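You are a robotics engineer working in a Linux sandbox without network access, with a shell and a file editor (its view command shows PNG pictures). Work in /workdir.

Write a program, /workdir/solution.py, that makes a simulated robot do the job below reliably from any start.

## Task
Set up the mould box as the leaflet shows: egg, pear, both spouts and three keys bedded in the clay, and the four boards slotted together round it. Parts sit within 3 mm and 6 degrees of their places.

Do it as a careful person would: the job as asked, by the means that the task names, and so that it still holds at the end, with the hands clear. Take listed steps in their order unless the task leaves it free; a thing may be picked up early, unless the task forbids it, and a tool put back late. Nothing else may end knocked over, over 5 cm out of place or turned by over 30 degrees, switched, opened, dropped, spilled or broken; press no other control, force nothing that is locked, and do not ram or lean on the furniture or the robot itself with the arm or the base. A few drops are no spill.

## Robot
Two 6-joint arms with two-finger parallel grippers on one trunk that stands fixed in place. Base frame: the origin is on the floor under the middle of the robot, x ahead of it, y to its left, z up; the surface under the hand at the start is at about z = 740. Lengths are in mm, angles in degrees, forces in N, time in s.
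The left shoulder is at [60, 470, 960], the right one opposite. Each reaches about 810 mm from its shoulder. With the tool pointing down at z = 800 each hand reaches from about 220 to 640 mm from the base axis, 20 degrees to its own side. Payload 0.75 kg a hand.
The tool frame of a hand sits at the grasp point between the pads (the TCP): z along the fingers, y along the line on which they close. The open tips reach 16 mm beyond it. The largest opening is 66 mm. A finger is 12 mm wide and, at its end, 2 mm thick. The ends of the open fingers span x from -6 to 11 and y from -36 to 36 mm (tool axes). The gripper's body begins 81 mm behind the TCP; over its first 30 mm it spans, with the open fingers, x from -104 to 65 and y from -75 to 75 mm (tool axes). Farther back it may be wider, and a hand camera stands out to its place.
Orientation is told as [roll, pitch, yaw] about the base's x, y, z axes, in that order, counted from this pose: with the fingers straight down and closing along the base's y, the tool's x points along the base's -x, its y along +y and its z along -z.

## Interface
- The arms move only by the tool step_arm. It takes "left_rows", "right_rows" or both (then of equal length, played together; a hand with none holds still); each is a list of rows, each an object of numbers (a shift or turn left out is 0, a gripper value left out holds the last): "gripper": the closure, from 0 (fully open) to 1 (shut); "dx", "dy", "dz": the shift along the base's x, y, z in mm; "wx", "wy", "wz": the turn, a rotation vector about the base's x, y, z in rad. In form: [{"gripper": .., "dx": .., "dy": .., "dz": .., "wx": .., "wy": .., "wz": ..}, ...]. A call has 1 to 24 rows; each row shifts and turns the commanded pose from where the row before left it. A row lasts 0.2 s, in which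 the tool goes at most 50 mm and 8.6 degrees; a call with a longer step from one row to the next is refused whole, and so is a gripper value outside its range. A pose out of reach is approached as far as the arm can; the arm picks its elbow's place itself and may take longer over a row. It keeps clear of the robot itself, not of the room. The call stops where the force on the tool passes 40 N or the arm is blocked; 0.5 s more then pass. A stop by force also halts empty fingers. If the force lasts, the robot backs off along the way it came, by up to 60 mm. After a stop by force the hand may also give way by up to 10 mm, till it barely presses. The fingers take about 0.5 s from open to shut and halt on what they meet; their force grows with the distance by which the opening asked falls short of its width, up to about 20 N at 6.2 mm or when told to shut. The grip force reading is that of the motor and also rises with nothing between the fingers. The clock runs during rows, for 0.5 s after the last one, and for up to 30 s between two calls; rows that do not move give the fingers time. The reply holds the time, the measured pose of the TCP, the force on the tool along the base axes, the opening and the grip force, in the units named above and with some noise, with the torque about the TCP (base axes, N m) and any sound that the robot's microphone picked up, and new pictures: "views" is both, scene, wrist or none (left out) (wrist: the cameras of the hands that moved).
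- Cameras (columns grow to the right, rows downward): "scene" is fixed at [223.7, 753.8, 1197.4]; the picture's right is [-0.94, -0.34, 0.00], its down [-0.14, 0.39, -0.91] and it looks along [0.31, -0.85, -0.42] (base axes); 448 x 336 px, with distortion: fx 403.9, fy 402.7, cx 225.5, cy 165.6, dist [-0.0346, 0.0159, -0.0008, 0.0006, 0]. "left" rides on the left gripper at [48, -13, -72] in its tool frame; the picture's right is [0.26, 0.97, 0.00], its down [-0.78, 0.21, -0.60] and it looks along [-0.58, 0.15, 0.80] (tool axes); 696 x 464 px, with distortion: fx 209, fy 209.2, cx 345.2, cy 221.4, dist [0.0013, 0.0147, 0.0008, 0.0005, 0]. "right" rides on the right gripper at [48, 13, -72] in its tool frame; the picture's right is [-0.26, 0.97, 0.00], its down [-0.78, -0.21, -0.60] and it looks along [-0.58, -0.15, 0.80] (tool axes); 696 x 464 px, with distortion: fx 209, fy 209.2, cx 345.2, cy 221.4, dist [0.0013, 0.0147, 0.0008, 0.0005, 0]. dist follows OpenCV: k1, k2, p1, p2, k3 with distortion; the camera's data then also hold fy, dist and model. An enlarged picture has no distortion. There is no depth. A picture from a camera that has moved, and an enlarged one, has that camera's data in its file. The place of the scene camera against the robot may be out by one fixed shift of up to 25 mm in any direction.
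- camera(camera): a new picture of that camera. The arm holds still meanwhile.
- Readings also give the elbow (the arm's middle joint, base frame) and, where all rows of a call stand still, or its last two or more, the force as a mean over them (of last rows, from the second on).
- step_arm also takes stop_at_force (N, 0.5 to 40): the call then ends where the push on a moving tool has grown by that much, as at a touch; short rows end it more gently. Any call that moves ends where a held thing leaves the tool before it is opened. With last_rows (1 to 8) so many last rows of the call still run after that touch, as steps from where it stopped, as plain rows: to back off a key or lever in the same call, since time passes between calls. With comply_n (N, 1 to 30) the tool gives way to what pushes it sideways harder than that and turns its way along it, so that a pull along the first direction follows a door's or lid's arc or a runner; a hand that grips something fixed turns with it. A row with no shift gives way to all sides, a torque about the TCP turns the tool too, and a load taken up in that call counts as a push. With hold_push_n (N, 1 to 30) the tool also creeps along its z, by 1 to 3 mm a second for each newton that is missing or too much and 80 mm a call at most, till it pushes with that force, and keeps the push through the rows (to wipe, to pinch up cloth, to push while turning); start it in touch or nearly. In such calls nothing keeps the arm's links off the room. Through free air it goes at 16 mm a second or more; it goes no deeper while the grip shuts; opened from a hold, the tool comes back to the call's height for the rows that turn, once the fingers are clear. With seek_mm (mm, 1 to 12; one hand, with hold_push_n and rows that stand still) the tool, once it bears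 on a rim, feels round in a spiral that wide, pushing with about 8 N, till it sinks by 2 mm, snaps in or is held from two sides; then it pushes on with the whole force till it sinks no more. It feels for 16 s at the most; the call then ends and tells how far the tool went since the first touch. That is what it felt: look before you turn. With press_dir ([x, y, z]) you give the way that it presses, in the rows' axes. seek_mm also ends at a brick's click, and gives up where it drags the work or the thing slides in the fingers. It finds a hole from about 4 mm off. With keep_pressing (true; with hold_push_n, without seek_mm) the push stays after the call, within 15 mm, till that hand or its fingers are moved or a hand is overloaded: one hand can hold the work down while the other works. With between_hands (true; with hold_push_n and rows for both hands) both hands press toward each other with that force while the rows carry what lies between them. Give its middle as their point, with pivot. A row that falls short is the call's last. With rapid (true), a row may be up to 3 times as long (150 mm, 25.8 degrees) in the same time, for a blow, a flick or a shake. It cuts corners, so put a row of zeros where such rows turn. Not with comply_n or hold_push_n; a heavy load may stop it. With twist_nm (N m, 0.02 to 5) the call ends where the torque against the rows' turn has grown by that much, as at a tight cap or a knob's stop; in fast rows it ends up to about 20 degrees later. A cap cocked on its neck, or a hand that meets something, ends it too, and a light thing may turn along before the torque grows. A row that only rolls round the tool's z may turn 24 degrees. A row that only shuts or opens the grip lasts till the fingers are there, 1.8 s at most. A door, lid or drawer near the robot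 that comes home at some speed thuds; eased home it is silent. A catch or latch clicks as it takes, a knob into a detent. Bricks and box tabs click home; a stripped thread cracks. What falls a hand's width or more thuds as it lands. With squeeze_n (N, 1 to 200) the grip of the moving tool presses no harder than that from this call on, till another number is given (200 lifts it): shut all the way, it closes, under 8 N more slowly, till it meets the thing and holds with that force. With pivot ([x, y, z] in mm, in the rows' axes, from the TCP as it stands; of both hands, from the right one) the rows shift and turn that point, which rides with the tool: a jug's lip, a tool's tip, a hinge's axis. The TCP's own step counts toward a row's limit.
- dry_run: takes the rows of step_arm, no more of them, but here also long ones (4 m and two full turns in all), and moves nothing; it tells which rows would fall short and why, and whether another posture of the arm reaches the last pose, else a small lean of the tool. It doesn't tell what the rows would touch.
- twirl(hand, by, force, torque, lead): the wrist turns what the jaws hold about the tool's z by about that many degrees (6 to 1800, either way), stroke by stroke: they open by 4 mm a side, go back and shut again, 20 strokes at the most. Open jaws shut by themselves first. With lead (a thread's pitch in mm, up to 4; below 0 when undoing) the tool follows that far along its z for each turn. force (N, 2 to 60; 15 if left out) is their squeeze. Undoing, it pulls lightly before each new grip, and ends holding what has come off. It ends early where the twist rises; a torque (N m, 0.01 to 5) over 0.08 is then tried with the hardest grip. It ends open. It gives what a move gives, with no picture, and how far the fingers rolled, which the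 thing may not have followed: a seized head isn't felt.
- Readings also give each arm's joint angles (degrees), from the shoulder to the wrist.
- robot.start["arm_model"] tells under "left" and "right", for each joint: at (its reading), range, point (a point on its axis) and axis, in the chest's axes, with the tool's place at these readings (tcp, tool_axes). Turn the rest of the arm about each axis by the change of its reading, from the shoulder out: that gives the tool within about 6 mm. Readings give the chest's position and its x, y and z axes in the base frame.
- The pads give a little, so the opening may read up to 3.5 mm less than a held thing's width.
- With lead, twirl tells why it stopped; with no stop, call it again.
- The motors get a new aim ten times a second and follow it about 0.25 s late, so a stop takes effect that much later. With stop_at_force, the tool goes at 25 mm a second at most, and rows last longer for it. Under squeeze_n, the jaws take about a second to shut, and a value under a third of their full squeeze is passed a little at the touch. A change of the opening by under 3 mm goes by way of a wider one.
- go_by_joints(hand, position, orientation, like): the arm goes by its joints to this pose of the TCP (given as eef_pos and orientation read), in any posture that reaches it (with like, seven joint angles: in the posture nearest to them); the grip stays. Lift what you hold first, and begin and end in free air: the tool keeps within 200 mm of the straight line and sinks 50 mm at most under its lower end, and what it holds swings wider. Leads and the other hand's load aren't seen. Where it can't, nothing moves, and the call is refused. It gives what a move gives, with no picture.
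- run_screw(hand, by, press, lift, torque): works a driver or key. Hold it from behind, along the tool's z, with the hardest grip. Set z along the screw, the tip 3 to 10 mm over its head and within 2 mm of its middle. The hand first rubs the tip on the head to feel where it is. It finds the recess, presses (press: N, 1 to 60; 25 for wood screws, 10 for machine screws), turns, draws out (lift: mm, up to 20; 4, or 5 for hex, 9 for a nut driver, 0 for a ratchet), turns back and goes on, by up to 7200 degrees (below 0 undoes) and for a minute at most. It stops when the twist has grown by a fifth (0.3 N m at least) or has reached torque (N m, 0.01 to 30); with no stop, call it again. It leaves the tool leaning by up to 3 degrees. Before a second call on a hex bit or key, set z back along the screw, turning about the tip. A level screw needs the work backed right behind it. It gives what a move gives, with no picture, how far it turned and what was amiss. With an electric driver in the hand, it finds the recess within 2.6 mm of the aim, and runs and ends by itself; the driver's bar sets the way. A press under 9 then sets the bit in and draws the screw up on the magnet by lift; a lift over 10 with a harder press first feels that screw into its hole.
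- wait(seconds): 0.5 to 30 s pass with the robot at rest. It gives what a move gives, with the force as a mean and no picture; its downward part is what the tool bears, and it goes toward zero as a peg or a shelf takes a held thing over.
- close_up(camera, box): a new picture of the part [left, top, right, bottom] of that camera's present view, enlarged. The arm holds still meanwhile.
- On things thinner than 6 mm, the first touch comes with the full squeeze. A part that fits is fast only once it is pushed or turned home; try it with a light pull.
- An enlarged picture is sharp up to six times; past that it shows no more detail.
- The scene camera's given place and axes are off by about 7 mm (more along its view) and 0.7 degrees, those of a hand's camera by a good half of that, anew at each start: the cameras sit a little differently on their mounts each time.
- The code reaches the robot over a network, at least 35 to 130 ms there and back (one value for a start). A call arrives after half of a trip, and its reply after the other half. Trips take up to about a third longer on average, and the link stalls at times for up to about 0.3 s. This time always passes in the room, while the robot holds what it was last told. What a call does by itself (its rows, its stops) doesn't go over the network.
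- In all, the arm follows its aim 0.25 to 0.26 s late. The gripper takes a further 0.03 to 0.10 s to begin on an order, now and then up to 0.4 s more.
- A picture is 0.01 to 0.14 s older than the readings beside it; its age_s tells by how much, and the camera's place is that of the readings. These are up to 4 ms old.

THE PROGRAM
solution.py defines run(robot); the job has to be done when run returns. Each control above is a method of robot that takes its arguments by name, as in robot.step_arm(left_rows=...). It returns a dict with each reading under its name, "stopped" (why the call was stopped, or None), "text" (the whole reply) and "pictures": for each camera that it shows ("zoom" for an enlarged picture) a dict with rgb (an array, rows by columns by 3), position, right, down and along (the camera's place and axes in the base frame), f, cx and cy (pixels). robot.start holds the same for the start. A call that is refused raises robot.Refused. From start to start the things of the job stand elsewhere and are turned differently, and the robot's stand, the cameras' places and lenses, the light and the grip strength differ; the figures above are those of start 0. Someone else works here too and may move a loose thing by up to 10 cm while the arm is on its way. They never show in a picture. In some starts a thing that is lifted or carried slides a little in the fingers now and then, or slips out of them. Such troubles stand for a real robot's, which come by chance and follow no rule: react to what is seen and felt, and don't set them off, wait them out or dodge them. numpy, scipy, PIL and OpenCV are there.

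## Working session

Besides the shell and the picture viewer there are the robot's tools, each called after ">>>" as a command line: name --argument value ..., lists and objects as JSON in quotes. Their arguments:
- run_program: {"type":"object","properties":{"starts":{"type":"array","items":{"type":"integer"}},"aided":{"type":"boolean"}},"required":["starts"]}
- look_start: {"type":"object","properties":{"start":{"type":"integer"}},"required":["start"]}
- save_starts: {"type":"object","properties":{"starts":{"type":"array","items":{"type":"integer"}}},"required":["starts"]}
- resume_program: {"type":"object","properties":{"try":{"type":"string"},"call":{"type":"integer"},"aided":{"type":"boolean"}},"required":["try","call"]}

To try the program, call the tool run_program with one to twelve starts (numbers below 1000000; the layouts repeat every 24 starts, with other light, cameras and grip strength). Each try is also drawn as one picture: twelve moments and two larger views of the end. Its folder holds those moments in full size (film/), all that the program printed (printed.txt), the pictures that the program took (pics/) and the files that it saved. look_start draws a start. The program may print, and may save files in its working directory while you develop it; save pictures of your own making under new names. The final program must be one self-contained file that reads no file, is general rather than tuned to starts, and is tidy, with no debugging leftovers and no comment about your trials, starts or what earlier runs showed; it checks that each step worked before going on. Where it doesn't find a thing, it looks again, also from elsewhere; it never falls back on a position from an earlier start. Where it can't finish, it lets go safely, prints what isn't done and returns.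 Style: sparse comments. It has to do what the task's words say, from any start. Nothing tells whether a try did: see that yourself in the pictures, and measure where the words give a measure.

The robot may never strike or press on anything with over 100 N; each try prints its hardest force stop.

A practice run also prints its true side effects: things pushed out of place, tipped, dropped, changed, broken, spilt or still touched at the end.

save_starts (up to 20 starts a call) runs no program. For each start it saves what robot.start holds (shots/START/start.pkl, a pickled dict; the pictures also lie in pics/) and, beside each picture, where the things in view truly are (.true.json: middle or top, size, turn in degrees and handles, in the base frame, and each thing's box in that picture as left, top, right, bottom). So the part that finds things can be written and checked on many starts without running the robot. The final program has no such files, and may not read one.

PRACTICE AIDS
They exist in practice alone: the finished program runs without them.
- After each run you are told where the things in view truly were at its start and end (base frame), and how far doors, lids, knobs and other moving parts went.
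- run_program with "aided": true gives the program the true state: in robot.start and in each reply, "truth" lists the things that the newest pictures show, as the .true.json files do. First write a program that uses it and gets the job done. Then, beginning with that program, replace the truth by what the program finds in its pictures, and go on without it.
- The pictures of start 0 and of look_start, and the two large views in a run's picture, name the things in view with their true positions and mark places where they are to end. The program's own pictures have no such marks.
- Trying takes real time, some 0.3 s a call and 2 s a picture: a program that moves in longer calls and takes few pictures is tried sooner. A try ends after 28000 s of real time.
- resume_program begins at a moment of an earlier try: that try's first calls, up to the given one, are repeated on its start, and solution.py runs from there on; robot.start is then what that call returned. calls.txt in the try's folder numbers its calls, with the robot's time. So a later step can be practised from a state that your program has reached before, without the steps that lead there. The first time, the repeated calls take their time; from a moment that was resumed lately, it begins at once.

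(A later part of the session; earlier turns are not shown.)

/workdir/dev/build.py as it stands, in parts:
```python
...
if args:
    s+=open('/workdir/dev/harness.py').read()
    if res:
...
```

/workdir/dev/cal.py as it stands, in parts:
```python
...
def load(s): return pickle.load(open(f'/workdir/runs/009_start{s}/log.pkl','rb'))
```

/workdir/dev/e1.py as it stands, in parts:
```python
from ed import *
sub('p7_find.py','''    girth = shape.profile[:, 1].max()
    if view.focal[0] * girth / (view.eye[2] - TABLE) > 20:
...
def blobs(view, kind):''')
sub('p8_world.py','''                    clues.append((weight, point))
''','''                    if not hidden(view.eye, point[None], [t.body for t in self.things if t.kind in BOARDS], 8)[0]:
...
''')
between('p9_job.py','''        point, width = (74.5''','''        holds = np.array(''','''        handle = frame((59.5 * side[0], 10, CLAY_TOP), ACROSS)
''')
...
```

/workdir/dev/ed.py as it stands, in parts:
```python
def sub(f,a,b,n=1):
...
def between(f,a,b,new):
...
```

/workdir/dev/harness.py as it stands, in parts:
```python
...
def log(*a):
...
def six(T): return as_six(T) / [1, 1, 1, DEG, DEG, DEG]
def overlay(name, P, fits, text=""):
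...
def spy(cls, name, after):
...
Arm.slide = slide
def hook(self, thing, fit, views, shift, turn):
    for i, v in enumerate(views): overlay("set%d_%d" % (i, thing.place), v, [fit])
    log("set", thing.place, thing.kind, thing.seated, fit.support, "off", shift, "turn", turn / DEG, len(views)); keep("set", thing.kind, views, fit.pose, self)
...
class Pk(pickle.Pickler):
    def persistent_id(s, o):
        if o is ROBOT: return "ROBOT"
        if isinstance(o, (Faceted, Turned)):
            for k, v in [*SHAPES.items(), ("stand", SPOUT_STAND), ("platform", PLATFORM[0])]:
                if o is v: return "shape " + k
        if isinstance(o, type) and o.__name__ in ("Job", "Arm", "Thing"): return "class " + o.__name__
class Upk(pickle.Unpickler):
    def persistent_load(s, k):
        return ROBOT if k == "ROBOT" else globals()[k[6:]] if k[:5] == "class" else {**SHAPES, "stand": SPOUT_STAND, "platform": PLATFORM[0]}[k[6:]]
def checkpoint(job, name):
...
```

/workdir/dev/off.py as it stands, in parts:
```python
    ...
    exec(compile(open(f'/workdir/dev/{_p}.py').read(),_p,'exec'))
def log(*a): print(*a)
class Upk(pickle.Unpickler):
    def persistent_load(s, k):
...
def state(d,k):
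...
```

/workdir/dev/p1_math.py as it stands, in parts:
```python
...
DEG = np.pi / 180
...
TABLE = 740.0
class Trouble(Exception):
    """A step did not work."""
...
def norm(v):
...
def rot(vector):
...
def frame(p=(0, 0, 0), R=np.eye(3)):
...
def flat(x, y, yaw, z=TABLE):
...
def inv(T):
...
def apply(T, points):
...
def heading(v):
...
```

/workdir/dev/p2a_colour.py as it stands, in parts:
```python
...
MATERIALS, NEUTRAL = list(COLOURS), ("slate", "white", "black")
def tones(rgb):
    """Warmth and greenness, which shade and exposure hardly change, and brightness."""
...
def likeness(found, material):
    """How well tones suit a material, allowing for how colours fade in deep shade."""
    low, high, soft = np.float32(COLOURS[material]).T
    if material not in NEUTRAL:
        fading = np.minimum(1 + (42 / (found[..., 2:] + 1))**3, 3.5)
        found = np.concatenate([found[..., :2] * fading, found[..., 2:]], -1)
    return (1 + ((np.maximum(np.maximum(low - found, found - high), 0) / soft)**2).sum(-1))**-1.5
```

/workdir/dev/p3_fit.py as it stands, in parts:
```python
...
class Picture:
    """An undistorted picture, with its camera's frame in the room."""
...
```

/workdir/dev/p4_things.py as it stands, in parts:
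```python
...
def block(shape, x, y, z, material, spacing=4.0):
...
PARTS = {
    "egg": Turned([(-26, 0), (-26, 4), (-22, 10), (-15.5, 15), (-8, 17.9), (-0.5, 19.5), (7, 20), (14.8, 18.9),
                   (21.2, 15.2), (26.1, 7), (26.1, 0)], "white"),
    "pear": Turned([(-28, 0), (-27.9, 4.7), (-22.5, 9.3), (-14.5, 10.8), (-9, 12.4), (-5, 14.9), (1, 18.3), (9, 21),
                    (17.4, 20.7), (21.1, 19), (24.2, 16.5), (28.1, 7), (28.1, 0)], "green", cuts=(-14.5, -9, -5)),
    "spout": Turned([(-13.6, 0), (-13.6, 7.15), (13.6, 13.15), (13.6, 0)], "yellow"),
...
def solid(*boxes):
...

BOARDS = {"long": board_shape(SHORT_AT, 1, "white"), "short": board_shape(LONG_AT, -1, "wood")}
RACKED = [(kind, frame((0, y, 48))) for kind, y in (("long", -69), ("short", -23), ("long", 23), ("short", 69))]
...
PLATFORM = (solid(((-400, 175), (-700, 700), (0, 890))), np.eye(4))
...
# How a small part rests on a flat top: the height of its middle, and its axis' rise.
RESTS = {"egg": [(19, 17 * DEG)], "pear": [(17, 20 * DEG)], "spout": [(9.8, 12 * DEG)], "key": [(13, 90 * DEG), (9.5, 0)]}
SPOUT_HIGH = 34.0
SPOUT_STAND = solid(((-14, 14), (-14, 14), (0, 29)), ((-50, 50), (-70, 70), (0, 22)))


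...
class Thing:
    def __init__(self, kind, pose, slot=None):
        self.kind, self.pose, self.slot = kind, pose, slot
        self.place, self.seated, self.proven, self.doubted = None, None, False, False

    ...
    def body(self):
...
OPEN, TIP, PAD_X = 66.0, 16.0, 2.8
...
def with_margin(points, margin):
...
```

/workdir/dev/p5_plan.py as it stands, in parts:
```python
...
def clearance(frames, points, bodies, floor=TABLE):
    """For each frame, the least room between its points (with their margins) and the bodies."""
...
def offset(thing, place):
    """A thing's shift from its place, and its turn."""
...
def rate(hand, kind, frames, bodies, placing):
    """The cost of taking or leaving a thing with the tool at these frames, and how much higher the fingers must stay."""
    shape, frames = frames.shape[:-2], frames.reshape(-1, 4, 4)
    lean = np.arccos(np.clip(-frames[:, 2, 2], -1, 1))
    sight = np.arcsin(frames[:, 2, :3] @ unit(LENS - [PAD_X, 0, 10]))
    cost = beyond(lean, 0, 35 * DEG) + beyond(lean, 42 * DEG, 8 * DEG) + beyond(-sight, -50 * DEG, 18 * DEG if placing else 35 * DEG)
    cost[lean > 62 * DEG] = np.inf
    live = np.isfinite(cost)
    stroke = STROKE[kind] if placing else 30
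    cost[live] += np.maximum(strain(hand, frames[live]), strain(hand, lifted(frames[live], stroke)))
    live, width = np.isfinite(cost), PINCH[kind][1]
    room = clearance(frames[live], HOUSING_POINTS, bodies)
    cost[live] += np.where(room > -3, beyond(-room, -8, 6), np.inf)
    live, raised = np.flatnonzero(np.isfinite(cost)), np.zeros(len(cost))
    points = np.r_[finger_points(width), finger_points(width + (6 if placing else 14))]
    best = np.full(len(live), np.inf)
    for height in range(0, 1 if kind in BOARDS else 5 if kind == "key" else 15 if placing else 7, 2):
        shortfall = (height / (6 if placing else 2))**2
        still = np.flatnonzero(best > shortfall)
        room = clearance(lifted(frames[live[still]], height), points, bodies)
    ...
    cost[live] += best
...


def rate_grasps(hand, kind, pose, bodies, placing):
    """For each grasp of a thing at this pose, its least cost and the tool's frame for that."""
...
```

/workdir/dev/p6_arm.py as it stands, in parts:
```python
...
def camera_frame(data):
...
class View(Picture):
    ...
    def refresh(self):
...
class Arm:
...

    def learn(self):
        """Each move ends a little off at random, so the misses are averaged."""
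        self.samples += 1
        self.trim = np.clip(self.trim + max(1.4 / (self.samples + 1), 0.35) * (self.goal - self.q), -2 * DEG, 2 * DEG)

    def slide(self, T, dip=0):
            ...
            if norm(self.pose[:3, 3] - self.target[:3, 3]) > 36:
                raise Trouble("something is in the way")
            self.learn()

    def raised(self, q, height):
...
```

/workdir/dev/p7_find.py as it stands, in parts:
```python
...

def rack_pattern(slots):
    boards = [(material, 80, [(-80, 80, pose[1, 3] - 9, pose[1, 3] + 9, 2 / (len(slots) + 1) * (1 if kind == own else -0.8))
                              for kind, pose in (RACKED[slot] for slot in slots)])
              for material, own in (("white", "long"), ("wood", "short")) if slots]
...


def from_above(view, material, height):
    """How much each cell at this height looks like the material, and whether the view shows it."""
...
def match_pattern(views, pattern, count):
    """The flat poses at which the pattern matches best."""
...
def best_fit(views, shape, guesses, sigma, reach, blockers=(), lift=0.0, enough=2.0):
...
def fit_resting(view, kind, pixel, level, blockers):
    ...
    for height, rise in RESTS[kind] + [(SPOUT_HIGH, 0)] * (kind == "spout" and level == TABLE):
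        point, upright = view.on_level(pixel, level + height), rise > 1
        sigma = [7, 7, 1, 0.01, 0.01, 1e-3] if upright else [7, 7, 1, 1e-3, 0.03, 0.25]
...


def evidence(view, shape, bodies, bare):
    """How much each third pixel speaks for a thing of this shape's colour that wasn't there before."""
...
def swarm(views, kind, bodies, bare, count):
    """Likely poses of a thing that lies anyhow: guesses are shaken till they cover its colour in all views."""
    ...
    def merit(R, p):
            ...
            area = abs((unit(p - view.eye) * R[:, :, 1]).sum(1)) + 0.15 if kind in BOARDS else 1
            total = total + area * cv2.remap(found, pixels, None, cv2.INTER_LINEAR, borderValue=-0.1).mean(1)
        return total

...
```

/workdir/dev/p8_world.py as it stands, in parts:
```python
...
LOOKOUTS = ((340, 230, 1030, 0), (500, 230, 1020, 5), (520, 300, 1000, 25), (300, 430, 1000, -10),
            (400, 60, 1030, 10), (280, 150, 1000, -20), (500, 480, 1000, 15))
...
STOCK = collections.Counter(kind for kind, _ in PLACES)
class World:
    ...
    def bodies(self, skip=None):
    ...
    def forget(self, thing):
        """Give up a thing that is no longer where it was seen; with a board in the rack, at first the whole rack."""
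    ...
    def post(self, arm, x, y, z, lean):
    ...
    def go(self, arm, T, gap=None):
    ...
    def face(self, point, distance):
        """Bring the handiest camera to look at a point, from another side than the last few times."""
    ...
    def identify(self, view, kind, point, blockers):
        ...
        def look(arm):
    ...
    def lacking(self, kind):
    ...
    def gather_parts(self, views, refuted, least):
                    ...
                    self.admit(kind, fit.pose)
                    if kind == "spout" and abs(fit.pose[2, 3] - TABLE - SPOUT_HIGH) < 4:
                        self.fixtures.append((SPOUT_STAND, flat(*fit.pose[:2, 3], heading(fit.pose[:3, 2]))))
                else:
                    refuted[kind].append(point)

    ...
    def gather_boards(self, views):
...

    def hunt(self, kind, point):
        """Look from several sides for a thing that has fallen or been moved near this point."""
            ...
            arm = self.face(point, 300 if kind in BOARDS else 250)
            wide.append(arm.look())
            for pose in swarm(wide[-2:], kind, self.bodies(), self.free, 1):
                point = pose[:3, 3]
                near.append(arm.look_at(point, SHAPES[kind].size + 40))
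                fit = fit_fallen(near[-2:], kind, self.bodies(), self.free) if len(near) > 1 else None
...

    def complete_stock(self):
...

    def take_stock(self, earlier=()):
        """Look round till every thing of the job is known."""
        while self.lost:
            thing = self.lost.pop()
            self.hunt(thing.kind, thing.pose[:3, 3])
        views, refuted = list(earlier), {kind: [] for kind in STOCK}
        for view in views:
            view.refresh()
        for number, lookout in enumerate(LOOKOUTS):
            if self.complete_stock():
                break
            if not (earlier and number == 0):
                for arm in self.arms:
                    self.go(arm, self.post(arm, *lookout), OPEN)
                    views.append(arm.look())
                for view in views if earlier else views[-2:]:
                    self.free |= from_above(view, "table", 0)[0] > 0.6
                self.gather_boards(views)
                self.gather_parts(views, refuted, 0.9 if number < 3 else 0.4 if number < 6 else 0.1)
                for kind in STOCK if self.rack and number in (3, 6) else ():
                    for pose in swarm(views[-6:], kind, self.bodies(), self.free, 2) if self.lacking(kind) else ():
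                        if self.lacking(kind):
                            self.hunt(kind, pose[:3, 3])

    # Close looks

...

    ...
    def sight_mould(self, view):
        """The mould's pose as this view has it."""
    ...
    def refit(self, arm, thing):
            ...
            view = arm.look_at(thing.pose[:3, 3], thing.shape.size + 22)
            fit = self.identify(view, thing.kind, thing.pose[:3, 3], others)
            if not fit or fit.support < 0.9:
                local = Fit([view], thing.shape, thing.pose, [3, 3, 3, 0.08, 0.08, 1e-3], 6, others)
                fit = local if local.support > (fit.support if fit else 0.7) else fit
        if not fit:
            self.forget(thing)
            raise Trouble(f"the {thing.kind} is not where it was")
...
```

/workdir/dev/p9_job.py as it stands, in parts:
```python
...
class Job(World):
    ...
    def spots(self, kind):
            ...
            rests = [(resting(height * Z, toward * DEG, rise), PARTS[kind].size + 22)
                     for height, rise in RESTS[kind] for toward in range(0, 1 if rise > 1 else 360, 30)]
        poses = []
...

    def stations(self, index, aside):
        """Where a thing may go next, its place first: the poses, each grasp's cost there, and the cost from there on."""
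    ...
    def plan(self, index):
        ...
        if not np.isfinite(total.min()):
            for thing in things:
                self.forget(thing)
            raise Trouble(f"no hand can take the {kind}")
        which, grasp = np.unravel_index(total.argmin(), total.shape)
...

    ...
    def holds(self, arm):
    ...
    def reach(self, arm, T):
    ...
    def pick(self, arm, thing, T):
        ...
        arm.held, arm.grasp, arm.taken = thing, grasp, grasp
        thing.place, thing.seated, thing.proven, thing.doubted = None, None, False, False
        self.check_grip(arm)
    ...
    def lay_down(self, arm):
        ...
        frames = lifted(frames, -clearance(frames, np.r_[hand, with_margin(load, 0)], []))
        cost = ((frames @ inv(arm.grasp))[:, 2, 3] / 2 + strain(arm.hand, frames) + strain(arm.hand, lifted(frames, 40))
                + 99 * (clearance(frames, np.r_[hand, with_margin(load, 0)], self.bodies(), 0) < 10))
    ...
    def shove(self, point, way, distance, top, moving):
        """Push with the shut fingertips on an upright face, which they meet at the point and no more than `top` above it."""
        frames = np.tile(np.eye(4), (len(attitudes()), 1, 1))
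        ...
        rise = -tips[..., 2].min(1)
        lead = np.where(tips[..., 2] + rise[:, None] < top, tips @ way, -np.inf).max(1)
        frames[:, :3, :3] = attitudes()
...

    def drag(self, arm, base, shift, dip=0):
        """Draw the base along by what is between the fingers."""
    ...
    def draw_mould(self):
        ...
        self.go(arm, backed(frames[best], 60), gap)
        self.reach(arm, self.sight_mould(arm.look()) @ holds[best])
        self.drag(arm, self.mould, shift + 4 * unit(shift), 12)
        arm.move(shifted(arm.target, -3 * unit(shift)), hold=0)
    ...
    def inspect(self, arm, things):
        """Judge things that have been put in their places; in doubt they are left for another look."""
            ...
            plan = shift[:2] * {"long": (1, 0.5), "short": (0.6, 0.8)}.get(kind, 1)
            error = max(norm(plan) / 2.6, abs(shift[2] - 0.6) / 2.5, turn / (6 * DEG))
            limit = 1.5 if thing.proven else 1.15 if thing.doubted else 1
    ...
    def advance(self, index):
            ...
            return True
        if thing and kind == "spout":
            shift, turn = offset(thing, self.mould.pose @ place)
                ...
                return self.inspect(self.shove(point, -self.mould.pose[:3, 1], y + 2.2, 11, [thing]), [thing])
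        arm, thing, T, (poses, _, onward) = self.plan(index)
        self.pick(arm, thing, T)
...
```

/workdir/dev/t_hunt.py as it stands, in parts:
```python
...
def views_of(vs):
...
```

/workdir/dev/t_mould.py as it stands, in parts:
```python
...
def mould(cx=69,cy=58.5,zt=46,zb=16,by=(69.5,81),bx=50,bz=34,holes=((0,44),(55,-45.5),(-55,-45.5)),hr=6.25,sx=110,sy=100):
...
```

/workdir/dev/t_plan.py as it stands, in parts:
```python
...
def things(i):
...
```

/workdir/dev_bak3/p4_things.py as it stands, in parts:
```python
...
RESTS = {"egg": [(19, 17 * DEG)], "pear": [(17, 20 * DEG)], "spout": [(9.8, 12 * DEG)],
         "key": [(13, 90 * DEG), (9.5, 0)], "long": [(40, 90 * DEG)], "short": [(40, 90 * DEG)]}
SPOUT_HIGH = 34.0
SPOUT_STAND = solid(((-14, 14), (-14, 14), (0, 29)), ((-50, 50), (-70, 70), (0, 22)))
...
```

View /workdir/v/c.png

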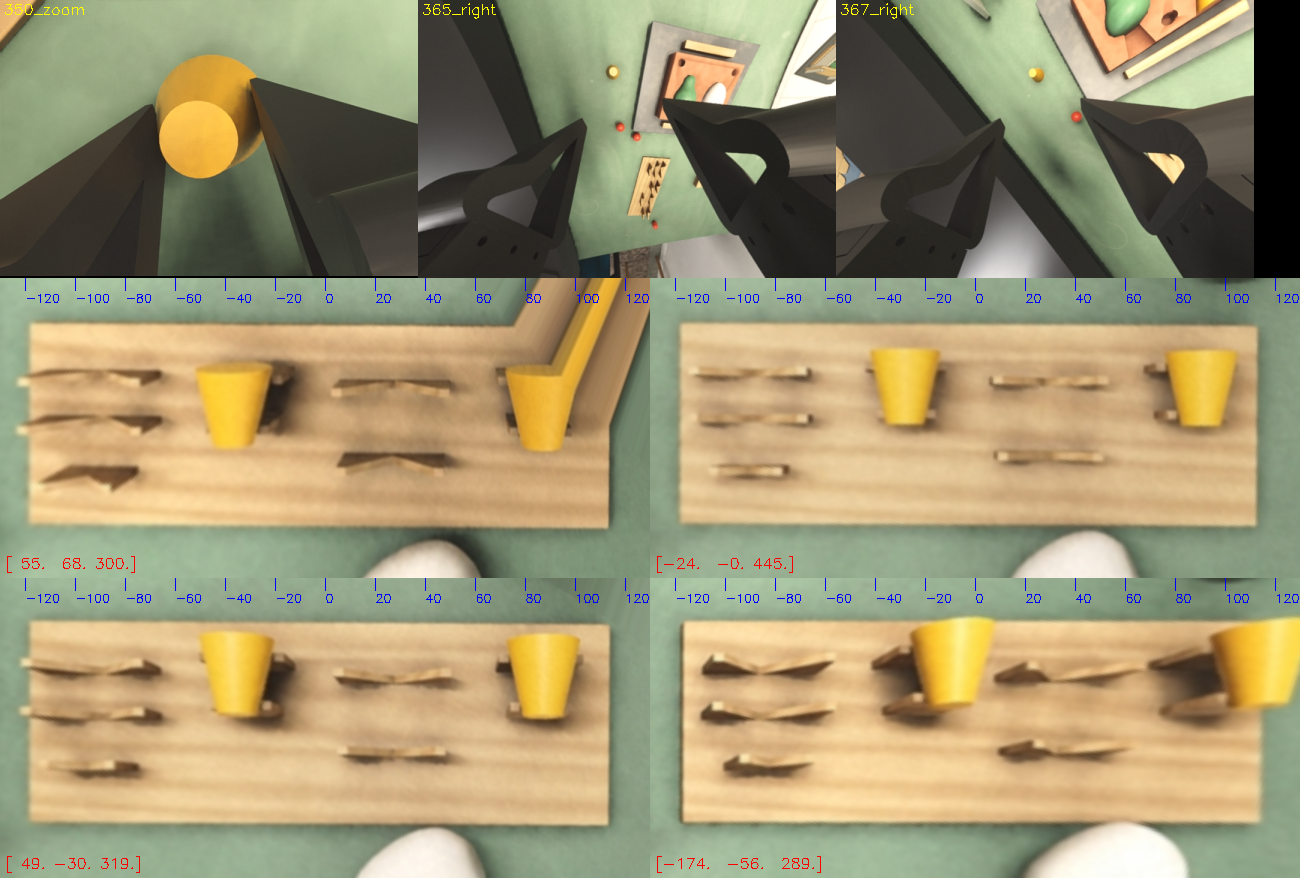

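```bash
cd /workdir/dev; cat ../runs/030_start46/pics/365_right.json | cut -c1-600; cat > t_h2.py <<'EOF'
from t_hunt import *
import json
j=state('030_start46','3') if os.path.exists('/workdir/runs/030_start46/state_3.pkl') else None
V=[]
for n in (365,367):
    d=json.load(open(f'/workdir/runs/030_start46/pics/{n}_right.json')); d['rgb']=cv2.imread(f'/workdir/runs/030_start46/pics/{n}_right.png')[...,::-1]
    a=j.arms[1]; C=camera_frame(d)
    L=pickle.load(open('/workdir/runs/030_start46/lenses.pkl','rb'))
    P=Picture(d,C,a.cast); V.append(P)
    e=evidence(P,PARTS['spout'],[b for b in j.bodies() if b[0] is not PARTS['spout']],j.free)[0]
    x,y=(int(v/0.6/3) for v in ((612-418,72) if n==365 else (1036-836,74)))
    print(e[y-3:y+4,x-3:x+4]); print(P.tones[3*y,3*x-6:3*x+7:2], P.rgb[3*y,3*x-6:3*x+7:2])
    print([p[:3,3] for p in swarm([P],'spout',[b for b in j.bodies() if b[0] is not PARTS['spout']],j.free,1)])
pose=frame([519,-264,753.6],rot(X*np.pi))
for arm in j.arms:
    c,f=rate_grasps(arm.hand,'spout',pose,[b for b in j.bodies() if b[0] is not PARTS['spout']],False); print(c.round(1))
P,T,on=j.stations(3,True); print(T[0].round(1)); print(on.round(1)); print((T+on[:,None]).min(0).round(1))
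EOF
python3 t_h2.py
```

```text
{"position": [316.5, 11.3, 1015.4], "right": [0.9918, -0.0507, 0.118], "down": [-0.0933, -0.9159, 0.3905], "along": [0.0883, -0.3983, -0.9131], "f": 209.0, "cx": 345.2, "cy": 221.4, "fy": 209.2, "dist": [0.0013, 0.0147, 0.0008, 0.0005, 0], "model": "radial", "age_s": 0.03}
[[-0.99 -0.99 -0.94 -0.57 -0.81 -0.75 -0.9 ]
 [-0.99 -0.98 -0.77 -0.94 -0.95 -0.95 -0.8 ]
 [-0.99 -0.94 -0.95 -0.95 -0.95 -0.96 -0.95]
 [-0.99 -0.93 -0.95 -0.94 -0.95 -0.96 -0.96]
 [-0.99 -0.96 -0.81 -0.94 -0.95 -0.96 -0.9 ]
 [-0.99 -0.98 -0.76 -0.75 -0.93 -0.84  1.  ]
 [-0.99 -0.99 -0.97 -0.68  0.47  1.   -0.64]]
[[  0.48   0.36  95.21]
 [  0.57   0.4  116.96]
 [  0.43   0.35 211.56]
 [  0.5    0.4  253.35]
 [  0.5    0.4  254.38]
 [  0.47   0.39 254.48]
 [  0.44   0.39 254.89]] [[ 94.  81.  45.]
 [ 97.  81.  36.]
 [242. 227. 152.]
 [255. 240. 154.]
 [255. 239. 154.]
 [255. 240. 158.]
 [255. 244. 165.]]
[]
[[-0.99 -0.97 -0.92 -0.57 -0.31 -0.81 -0.98]
 [-0.89 -0.78 -0.64  1.    1.    1.    1.  ]
 [-0.76 -0.71 -0.73  1.    1.    1.    1.  ]
 [-0.74 -0.68 -0.69  1.    1.    1.    1.  ]
 [-0.91 -0.72 -0.4   1.    1.    1.    1.  ]
 [-0.99 -0.84  1.    1.    1.    1.    1.  ]
 [-0.99 -0.99 -0.71  1.    1.    1.    1.  ]]
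[[  0.69   0.72 254.58]
 [  0.68   0.72 254.95]
 [  0.72   0.71 254.1 ]
 [  1.     0.66 242.5 ]
 [  1.42   0.8  228.92]
 [  1.48   0.8  229.47]
 [  1.46   0.78 224.89]] [[254. 248. 127.]
 [255. 250. 130.]
 [255. 251. 130.]
 [253. 213.  90.]
 [227. 167.  42.]
 [232. 170.  46.]
 [226. 164.  45.]]
[array([326.58,  19.5 , 757.14])]
[inf inf inf inf inf inf inf inf inf inf inf inf inf inf inf inf inf inf inf inf inf inf inf inf inf inf inf inf inf inf inf inf inf inf inf inf inf inf inf inf inf inf]
[inf inf inf inf inf inf inf inf inf inf inf inf inf inf inf inf inf inf inf inf inf inf inf inf inf inf inf inf inf inf 9.7 inf 3.6 inf 2.1 1.8 1.4 0.9 0.8 0.6 0.4 0.3]
[ inf  inf  inf  inf  inf  inf  inf  inf  inf  inf  inf  inf  inf  inf  inf  inf  inf  inf 10.8 11.6  6.4  7.   4.6  5.   4.1  4.6  3.5  4.1  3.   4.1  3.2  5.   5.4
  6.5  9.6  inf  inf  inf  inf  inf  inf  inf  inf  inf  inf  inf 15.   inf  9.4  inf  6.1  3.2  4.1  2.4  2.6  1.7  1.7  1.4  1.2  1.2  0.7  0.7  1.2  1.   2.7  2.3
  5.4  5.1 10.8 10.7  inf  inf  inf  inf  inf  inf  inf  inf  inf  inf  inf  inf  inf  inf]
[ 0.   5.7  5.7  7.1  5.7  5.7  9.1  5.7  5.7  9.4  5.7  5.7  9.7  5.7  5.7  7.2  5.7  5.7  6.8  5.8  5.7  7.4  5.8  5.7  7.8  6.3  5.7 10.6  5.9  5.7  8.3  5.8  5.7
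  7.5  5.7  5.7  7. ]
[ inf  inf 21.   inf 12.4  inf  8.9 10.5  7.6  7.1  6.6  6.2  6.   5.9  5.8  5.8  5.7  5.7  5.7  5.7  5.8  5.8  4.6  5.   4.1  4.6  3.5  4.1  3.   4.1  3.2  5.   5.4
  6.5  9.6  inf  inf  inf  inf  inf  inf  inf  inf  inf 16.   inf 10.7  inf  8.9  6.8  6.1  3.2  4.1  2.4  2.6  1.7  1.7  1.4  1.2  1.2  0.7  0.7  1.2  1.   2.7  2.3
  5.4  5.1  6.6  8.1  8.   9.6  inf 12.   inf  inf  inf  inf  inf  inf  inf  inf  inf  inf]
```

```bash
cd /workdir; cp -r dev dev_bak4 2>/dev/null; rm -f dev_bak4/*.pkl; cd dev; cat > /tmp/e.py <<'EOF'
from ed import *
# colours
sub('p2a_colour.py','''    if material not in NEUTRAL:
''','''    if material == "yellow":
        found = found + np.clip((found[..., 2:] - 245) / 8, 0, 1) * np.float32([0.35, -0.03, 0])
    if material not in NEUTRAL:
''')
sub('p2a_colour.py','allowing for how colours fade in deep shade.','allowing for how colours fade in deep shade and in glare.')
# things
sub('p4_things.py','''BOARDS = {"long"''','''def prop_shape(half_x, half_y, height, ribs=()):
    shape = solid(*[((x - half, x + half), (y - 2, y + 2), (height, 28.5)) for x, half, rows in ribs for y in rows])
    block(shape, (-half_x, half_x), (-half_y, half_y), (0, height), "wood", 6)
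    return shape


SPOUT_STANDS = ((-25, 13, 34.0), (85, 13, 34.0))
MODEL_REST = prop_shape(115, 40, 6, [(-85, 22, (20.5, 2, -18)), (30, 22, (17, -13))] + [(x, 14, (21, 3.5)) for x, _, _ in SPOUT_STANDS])
KEY_BLOCK = prop_shape(75, 20, 16)
BOARDS = {"long"''')
sub('p4_things.py','''SPOUT_HIGH = 34.0
SPOUT_STAND = solid(((-14, 14), (-14, 14), (0, 29)), ((-50, 50), (-70, 70), (0, 22)))
''','''SPOUT_HIGH = SPOUT_STANDS[0][2]
''')
sub('p4_things.py','''"spout": [(9.8, 12 * DEG)], "key": [(13, 90 * DEG), (9.5, 0)]}''','''"key": [(13, 90 * DEG), (9.5, 0)],
         "spout": [(9.8, 12 * DEG), (13.6, 90 * DEG), (13.6, -90 * DEG)]}''')
sub('p4_things.py','self.place, self.seated, self.proven, self.doubted = None, None, False, False','self.place, self.seated, self.proven, self.doubted, self.pressed = None, None, False, False, False')
sub('p5_plan.py','range(0, 1 if kind in BOARDS else 5 if kind == "key" else 15 if placing else 7, 2)','range(0, 1 if kind in BOARDS else (9 if placing else 5) if kind == "key" else 15 if placing else 7, 2)')
sub('p5_plan.py','shortfall = (height / (6 if placing else 2))**2','shortfall = (height / (2 if not placing else 4 if kind == "key" else 6))**2')
# finding
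sub('p7_find.py','level + height), rise > 1','level + height), abs(rise) > 1')
sub('p7_find.py','''

def rack_pattern(''','''BLOCK_PATTERN = [("wood", 16, [(-75, 75, -20, 20, 2.2), (-90, 90, -35, 35, -2.0)])]


def rack_pattern(''')
sub('p7_find.py','''            total = total + area * cv2.remap(found, pixels, None, cv2.INTER_LINEAR, borderValue=-0.1).mean(1)
''','''            mean = cv2.remap(found, pixels, None, cv2.INTER_LINEAR, borderValue=-0.1).mean(1)
            total = total + area * np.maximum(mean, 0.25 * mean)
''')
# arm
sub('p6_arm.py','def learn(self):','def learn(self, most=2 * DEG):')
sub('p6_arm.py','(self.goal - self.q), -2 * DEG, 2 * DEG)','(self.goal - self.q), -most, most)')
sub('p6_arm.py','''> 36:
                raise Trouble("something is in the way")
            self.learn()''','''> 42:
                raise Trouble("something is in the way")
            self.learn(4.5 * DEG)''')
# world
sub('p8_world.py','''                    if kind == "spout" and abs(fit.pose[2, 3] - TABLE - SPOUT_HIGH) < 4:
                        self.fixtures.append((SPOUT_STAND, flat(*fit.pose[:2, 3], heading(fit.pose[:3, 2]))))
''','')
sub('p8_world.py','''    def hunt(self''','''    def fit_prop(self, view, shape, guesses):
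        """Note where the model rest or the key block is in the way, if it shows at one of these poses."""
        others = [body for body in self.bodies() if body[0] is not shape]
        fit = best_fit([view], shape, guesses, [6, 6, 2, 0.005, 0.005, 0.06], 14, others)
        if fit.support > 0.65 and fit.seen > 150:
            self.fixtures = [body for body in self.fixtures if body[0] is not shape] + [(shape, flat(*fit.pose[:2, 3], heading(fit.pose[:3, 0])))]
        self.detail = log("prop", shape is KEY_BLOCK, fit.support, fit.seen, six(fit.pose)), overlay("prop%d" % (shape is KEY_BLOCK), view, [fit])

    def gather_props(self, views):
        spouts = [t.pose for t in self.things if t.kind == "spout" and abs(t.pose[2, 3] - TABLE - SPOUT_HIGH) < 4]
        rests = [flat(*pose[:2, 3], heading(pose[:3, 2]) - np.pi / 2) @ frame((-x, -y, 0)) for pose in spouts for x, y, _ in SPOUT_STANDS]
        blocks = [pose for pose in match_pattern(views, BLOCK_PATTERN, 5) if pose[1, 3] * self.rack_home[1, 3] < 0]
        for shape, guesses in ((MODEL_REST, rests), (KEY_BLOCK, blocks[:1])):
            if guesses:
                with contextlib.suppress(Trouble):
                    self.fit_prop(self.face(np.mean(guesses, 0)[:3, 3], 300).look(), shape, guesses)

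    def hunt(self''')
sub('p8_world.py','''            wide.append(arm.look())
''','''            wide.append(arm.look())
            for shape, pose in self.fixtures[1:]:
                self.fit_prop(wide[-1], shape, [pose])
''')
between('p8_world.py','    def take_stock(','    # Close looks','''    def take_stock(self, earlier=()):
        """Look round till every thing of the job is known."""
        while self.lost:
            thing = self.lost.pop()
            self.hunt(thing.kind, thing.pose[:3, 3])
        views, refuted = list(earlier), {kind: [] for kind in STOCK}
        for view in views:
            view.refresh()
        for number in range(bool(earlier), len(LOOKOUTS)):
            if self.complete_stock():
                break
            for arm in self.arms:
                self.go(arm, self.post(arm, *LOOKOUTS[number]), OPEN)
                views.append(arm.look())
            self.free |= np.any([from_above(view, "table", 0)[0] > 0.6 for view in views], 0)
            self.gather_boards(views)
            self.gather_parts(views, refuted, 0.9 if number < 3 else 0.4 if number < 6 else 0.1)
            for kind in STOCK if self.rack and number in (3, 6) else ():
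                for pose in swarm(views[-6:], kind, self.bodies(), self.free, 2) if self.lacking(kind) else ():
                    if self.lacking(kind):
                        self.hunt(kind, pose[:3, 3])
        if earlier and self.rack:
            self.gather_props(views)

''')
between('p8_world.py','            fit = self.identify(view, thing.kind, thing.pose[:3, 3], others)','        if not fit:\n            self.forget','''            fit = self.identify(view, thing.kind, thing.pose[:3, 3], others)
            if not fit or fit.support < 0.9:
                guesses = [thing.pose] + ([frame(fit.pose[:3, 3], thing.pose[:3, :3])] if fit else [])
                local = best_fit([view], thing.shape, guesses, [3, 3, 3, 0.08, 0.08, 1e-3], 6, others)
                fit = local if local.support > (fit.support - 0.04 if fit else 0.62) else fit
''')
# job
sub('p9_job.py','range(0, 1 if rise > 1 else 360, 30)','range(0, 1 if abs(rise) > 1 else 360, 30)')
sub('p9_job.py','''            for thing in things:
                self.forget(thing)
            raise Trouble(f"no hand can take the {kind}")''','''            if things[0].slot is None and things[0].place is None:
                self.dislodge(things[0])
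            for thing in things:
                self.forget(thing)
            raise Trouble(f"no hand can take the {kind}")''')
sub('p9_job.py','thing.place, thing.seated, thing.proven, thing.doubted = None, None, False, False','thing.place, thing.seated, thing.proven, thing.doubted, thing.pressed = None, None, False, False, False')
sub('p9_job.py','''        cost = ((frames @ inv(arm.grasp))[:, 2, 3] / 2 + strain''','''        poses = frames @ inv(arm.grasp)
        cost = (poses[:, 2, 3] / 2 + 20 * abs(poses[:, 2, 2]) * (thing.kind in PARTS) + strain''')
sub('p9_job.py','''"""Push with the shut fingertips on an upright face, which they meet at the point and no more than `top` above it."""''','''"""Push with the shut fingertips, which meet the thing at the point and no more than `top` above it."""''')
sub('p9_job.py','''        lead = np.where(tips[..., 2] + rise[:, None] < top, tips @ way, -np.inf).max(1)''','''        tips[..., 2] += rise[:, None]
        lead = np.where(tips[..., 2] < top, tips @ way, -np.inf).max(1)''')
sub('p9_job.py','''    def drag(self''','''    def press(self, thing):
        """Bed a part that sits high or tilted by a push on its higher end."""
        thing.pressed, thing.seated, axis = True, None, thing.pose[:3, 2]
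        along = 0.65 * thing.shape.size * np.sign(axis[2])
        top = thing.shape.size * axis if thing.kind == "key" else along * axis + np.interp(along, *thing.shape.profile.T) * Z
        return self.shove(thing.pose[:3, 3] + top, -Z, 5, 11, [thing])

    def dislodge(self, thing):
        """Push a fallen thing the way that gives it most room."""
        middle, points = thing.pose[:3, 3], apply(thing.pose, thing.shape.tips)

        def merit(way):
            room = clearance(frame(2 * Z) @ np.array([frame(t * way) for t in range(0, 41, 8)]), with_margin(points, 0), self.bodies(thing), 0)
            return min(room[-1], 25) + 5 * min(room.min() - room[0], 0) - 0.15 * abs(middle[0] + 40 * way[0] - 400)

        for way in sorted((rot(Z * turn * DEG)[0] for turn in range(0, 360, 20)), key=merit)[:-9:-1]:
            with contextlib.suppress(Trouble):
                return self.shove(middle + ((points - middle) @ way).min() * way - 2 * Z, way, 40, 11, [thing])

    def drag(self''')
sub('p9_job.py','''        self.reach(arm, self.sight_mould(arm.look()) @ holds[best])
''','''        pose = self.sight_mould(arm.look())
        if norm(pose[:3, 3] + shift - goal) > 15:
            return False
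        self.reach(arm, pose @ holds[best])
''')
sub('p9_job.py','turn / (6 * DEG))','turn / ((5 + thing.pressed) * DEG))')
between('p9_job.py','        if thing and kind == "spout":','        arm, thing, T, (poses','''        if thing and kind in PARTS:
            shift, turn = offset(thing, self.mould.pose @ place)
            x, y, z = shift @ self.mould.pose[:3, :3]
            if kind == "spout" and abs(x) < 4 and y > 1 and z < 3 and turn < 15 * DEG:
                thing.seated = None
                point = apply(self.mould.pose, place[:3, 3] + [0, y + 13.6, 1.5])
                return self.inspect(self.shove(point, -self.mould.pose[:3, 1], y + 2.2, 11, [thing]), [thing])
            if np.hypot(x, y) < 4 and not thing.pressed:
                return self.inspect(self.press(thing), [thing])
''')
sub('harness.py','("stand", SPOUT_STAND)','("rest", MODEL_REST), ("block", KEY_BLOCK)')
sub('harness.py','"stand": SPOUT_STAND','"rest": MODEL_REST, "block": KEY_BLOCK')
sub('off.py','"stand": SPOUT_STAND','"rest": MODEL_REST, "block": KEY_BLOCK, "stand": solid(((0,1),(0,1),(0,1)))')
sub('off.py','def log(*a): print(*a)','def log(*a): print(*a)\ndef overlay(*a): pass')
sub('harness.py','def hook(self, thing','''def _s(self, r, thing): log("pressed", thing.kind)
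spy(Job, "press", _s)
def _s(self, r, thing): log("dislodged", thing.kind, r is not None)
spy(Job, "dislodge", _s)
def hook(self, thing''')
EOF
PYTHONPATH=. python3 /tmp/e.py; sed -n 115,158p p2_shapes.py; cat > t_prop.py <<'EOF'
from t_hunt import *
for d,rest,blk in (('030_start25',(456,-262,-98),(555,-235,-90)),('030_start30',(466,-242,-87),(555,-235,-90)),('030_start46',(417,-297,-101),(597,-233,-97)),('030_start3',(457,-238,-82),(555,-235,-90))):
    j=state(d,'a'); j.fixtures=[PLATFORM]; H=pickle.load(open(f'/workdir/runs/{d}/hunts.pkl','rb'))
    V=[v for h in H[:6] for v in views_of(h[-1])]
    print(d,[six(p)[[0,1,5]] for p in match_pattern(V,BLOCK_PATTERN,4)])
    spouts = [t.pose for t in j.things if t.kind == "spout"]
    rests = [flat(*pose[:2, 3], heading(pose[:3, 2]) - np.pi / 2) @ frame((-x, -y, 0)) for pose in spouts for x, y, _ in SPOUT_STANDS]
    print([six(p)[[0,1,5]] for p in rests],rest)
    for v in V[:8:2]:
        j.fit_prop(v,MODEL_REST,rests); j.fit_prop(v,KEY_BLOCK,[flat(blk[0]+3,blk[1]-2,blk[2]*DEG+0.04)])
EOF
python3 t_prop.py; python3 t_h2.py | head -24
```

```text
class Turned:
    """A body of revolution about z, from its profile of (z, radius) corners."""

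    stress = np.zeros(3)

    def __init__(self, profile, material, cuts=()):
        self.profile, self.material = np.array(profile, float), MATERIALS.index(material)
        steps = np.diff(self.profile, axis=0)
        slopes = np.arctan2(-steps[:, 1], steps[:, 0])
        path = []
        for i, slope in enumerate(slopes):
            path += [(*p, slope) for p in along_line(self.profile[i], self.profile[i + 1], 2.0)]
            if i + 1 < len(slopes) and slopes[i + 1] > slope + 0.3:
                path += [(*self.profile[i + 1], s) for s in np.linspace(slope, slopes[i + 1], 6)]
        z, r, slope = np.array(path).T[:, :, None]
        turn = np.linspace(0, 2 * np.pi, 41)
        self.points = np.stack([r * np.cos(turn), r * np.sin(turn), z + 0 * turn], -1)
        self.normals = np.stack([np.cos(slope) * np.cos(turn), np.cos(slope) * np.sin(turn), np.sin(slope) + 0 * turn], -1)
        ring = np.arange(12) * np.pi / 6
        rings = np.array([(r * np.cos(t), r * np.sin(t), z) for z, r in self.profile for t in ring])
        bounds = [-99, *cuts, 99]
        self.pieces = [hull(rings[(rings[:, 2] >= a) & (rings[:, 2] <= b)]) for a, b in zip(bounds, bounds[1:])]
        self.tips, self.size = rings, norm(rings).max()
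        self.section = hull(np.r_[self.profile, self.profile * [1, -1]])

    def radius(self, z):
        return np.interp(z, *self.profile.T)

    def distance(self, points):
        return depth_outside(self.section, np.stack([points[..., 2], norm(points[..., :2])], -1))

    def outline(self, eye):
        facing = (unit(self.points - eye) * self.normals).sum(-1)
        both = np.concatenate([self.points, self.normals], -1)
        found = []
        for a, b in ((np.s_[:-1, :-1], np.s_[1:, :-1]), (np.s_[:, :-1], np.s_[:, 1:])):
            crossing = facing[a] * facing[b] < 0
            t = (facing[a][crossing] / (facing[a] - facing[b])[crossing])[:, None]
            found.append(both[a][crossing] * (1 - t) + both[b][crossing] * t)
        found = np.concatenate(found)
        points, normals = found[:, :3], unit(found[:, 3:])
        crowd = (norm(points[:, None] - points) < 3).sum(1)
        return points, normals, np.full(len(points), self.material), np.full(len(points), BORDER), 6.0 / crowd
030_start25 [array([ 554., -232.,   90.]), array([ 554., -232.,  -90.]), array([ 502., -168.,  174.]), array([ 502., -168.,   -6.])]
[array([ 457.56, -262.47,  -97.98]), array([ 472.83, -153.53,  -97.98]), array([ 441.64, -370.36,  -97.65]), array([ 456.28, -261.34,  -97.65])] (456, -262, -98)
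prop False 0.7460912703175901 586.662108950723 [ 456.74 -263.16  741.3    -0.07    0.09  -97.69]
prop True 1.0 391.60850939735826 [ 555.52 -234.13  741.98    0.01    0.    -89.47]
prop False 0.8462837608509519 467.8176161771177 [ 458.91 -262.77  741.4     0.03   -0.12  -97.57]
prop True 0.9200891646086624 428.0554668924031 [ 558.74 -236.61  740.2     0.11   -0.48  -89.38]
prop False 0.9151264115721667 326.12383164573816 [ 456.01 -266.65  740.47   -0.13    0.02  -97.73]
prop True 1.0 90.54799645296907 [ 555.39 -239.58  739.63   -0.02   -0.08  -89.69]
prop False 0.8547720941191517 205.63505365245027 [ 455.47 -264.99  740.34   -0.05   -0.04  -97.64]
prop True 0.8413952359855573 39.525949010473774 [ 557.02 -236.93  739.99    0.     -0.    -87.62]
030_start30 [array([ 554., -228.,   96.]), array([ 554., -228.,  -84.]), array([ 562., -232.,   72.]), array([ 562., -232., -108.])]
[array([ 469.49, -236.34,  -86.63]), array([ 463.02, -126.53,  -86.63]), array([ 475.65, -346.77,  -86.98]), array([ 469.86, -236.92,  -86.98])] (466, -242, -87)
prop False 0.921031432021565 551.2706539291479 [ 467.74 -237.73  742.04   -0.15   -0.1   -86.59]
prop True 0.0 0.0 [ 558.   -237.    740.      0.      0.    -87.71]
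prop False 0.921912771096477 225.97431545266667 [ 466.73 -238.15  740.58   -0.04   -0.04  -86.68]
prop True 0.9627623822509029 500.2080953182484 [ 556.57 -231.59  739.92    0.02   -0.17  -89.6 ]
prop False 0.8462274509686027 173.7216364273485 [ 467.25 -238.71  740.11   -0.03   -0.03  -86.6 ]
prop True 1.0 94.10331745767417 [ 557.97 -231.08  739.59   -0.07   -0.07  -89.14]
prop False 0.7779375052628326 528.4100547079546 [ 468.82 -239.12  740.62   -0.21   -0.12  -86.74]
prop True 0.0 0.0 [ 558.   -237.    740.      0.      0.    -87.71]
030_start46 [array([ 594., -236.,   84.]), array([ 594., -236.,  -96.]), array([490., 256.,  66.]), array([ 490.,  256., -114.])]
[array([ 417.76, -298.75, -100.84]), array([ 438.46, -190.71, -100.84]), array([ 397.77, -407.27,  -99.31]), array([ 415.57, -298.72,  -99.31])] (417, -297, -101)
prop False 0.8329879429509648 700.7124465754457 [ 418.26 -297.31  739.3    -0.15   -0.01 -100.98]
prop True 1.0 138.06709684171597 [ 592.91 -235.37  738.95    0.08   -0.03  -98.7 ]
prop False 0.8587478129112447 709.1299560656086 [ 415.71 -299.27  738.85    0.1    -0.05 -101.34]
prop True 0.9769754380215501 250.69297628607288 [ 596.61 -234.09  739.38    0.16    0.15  -96.89]
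prop False 0.9090482509989963 454.47038404298144 [ 416.3  -297.81  740.6    -0.01    0.05 -101.04]
prop True 0.9667435814960998 479.34491482351416 [ 598.16 -233.78  739.13    0.08   -0.24  -97.33]
prop False 1.0 548.6182534100917 [ 414.54 -299.91  739.36   -0.1    -0.07 -101.15]
prop True 0.983828878893941 369.50420594032585 [ 598.18 -233.19  739.93    0.19   -0.18  -97.19]
030_start3 [array([ 554., -236.,  -90.]), array([ 554., -236.,   90.]), array([ 466., -284.,   66.]), array([ 466., -284., -114.])]
[array([ 457.66, -237.89,  -81.84]), array([ 442.05, -129.01,  -81.84]), array([ 473.67, -346.69,  -81.9 ]), array([ 458.17, -237.79,  -81.9 ])] (457, -238, -82)
prop False 0.9354720883966362 272.3809505943089 [ 457.15 -238.52  740.94    0.      0.    -81.76]
prop True 0.9438815847320391 80.82485628404982 [ 555.62 -235.48  739.74    0.04   -0.04  -90.05]
prop False 1.0 50.67399013168618 [ 455.79 -238.93  740.19    0.      0.01  -81.72]
prop True 0.0 0.0 [ 558.   -237.    740.      0.      0.    -87.71]
prop False 0.0 0.0 [ 457.66 -237.89  740.      0.      0.    -81.84]
prop True 0.0 0.0 [ 558.   -237.    740.      0.      0.    -87.71]
prop False 0.9228024785436233 308.1162701760195 [ 455.32 -239.8   740.36   -0.01    0.01  -81.58]
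prop True 0.9194674003401317 69.41299477831332 [ 557.12 -236.94  739.85   -0.01   -0.02  -88.11]
[[-0.99 -0.99 -0.94 -0.57 -0.81 -0.75 -0.9 ]
 [-0.99 -0.98 -0.77 -0.94  0.73  0.72 -0.8 ]
 [-0.99 -0.94 -0.95  0.76  0.76  0.24  0.28]
 [-0.99 -0.93 -0.95  0.85  0.77  0.08  0.46]
 [-0.99 -0.96 -0.81 -0.94  0.69  0.28 -0.77]
 [-0.99 -0.98 -0.76 -0.75 -0.93 -0.84  1.  ]
 [-0.99 -0.99 -0.97 -0.68  0.47  1.   -0.64]]
[[  0.48   0.36  95.21]
 [  0.57   0.4  116.96]
 [  0.43   0.35 211.56]
 [  0.5    0.4  253.35]
 [  0.5    0.4  254.38]
 [  0.47   0.39 254.48]
 [  0.44   0.39 254.89]] [[ 94.  81.  45.]
 [ 97.  81.  36.]
 [242. 227. 152.]
 [255. 240. 154.]
 [255. 239. 154.]
 [255. 240. 158.]
 [255. 244. 165.]]
[]
[[-0.99 -0.97 -0.92 -0.57 -0.31 -0.81 -0.98]
 [-0.27  1.    1.    1.    1.    1.    1.  ]
 [ 1.    1.    1.    1.    1.    1.    1.  ]
```

```bash
cd /workdir; sed -i 's/np.interp(along, \*thing.shape.profile.T) \* Z/thing.shape.radius(along) * Z/' dev/p9_job.py; grep -n "radius(" dev/p*.py; python3 dev/build.py x_all
```

```text
dev/p2_shapes.py:141:    def radius(self, z):
dev/p9_job.py:274:        top = thing.shape.size * axis if thing.kind == "key" else along * axis + thing.shape.radius(along) * Z
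2407 lines
```

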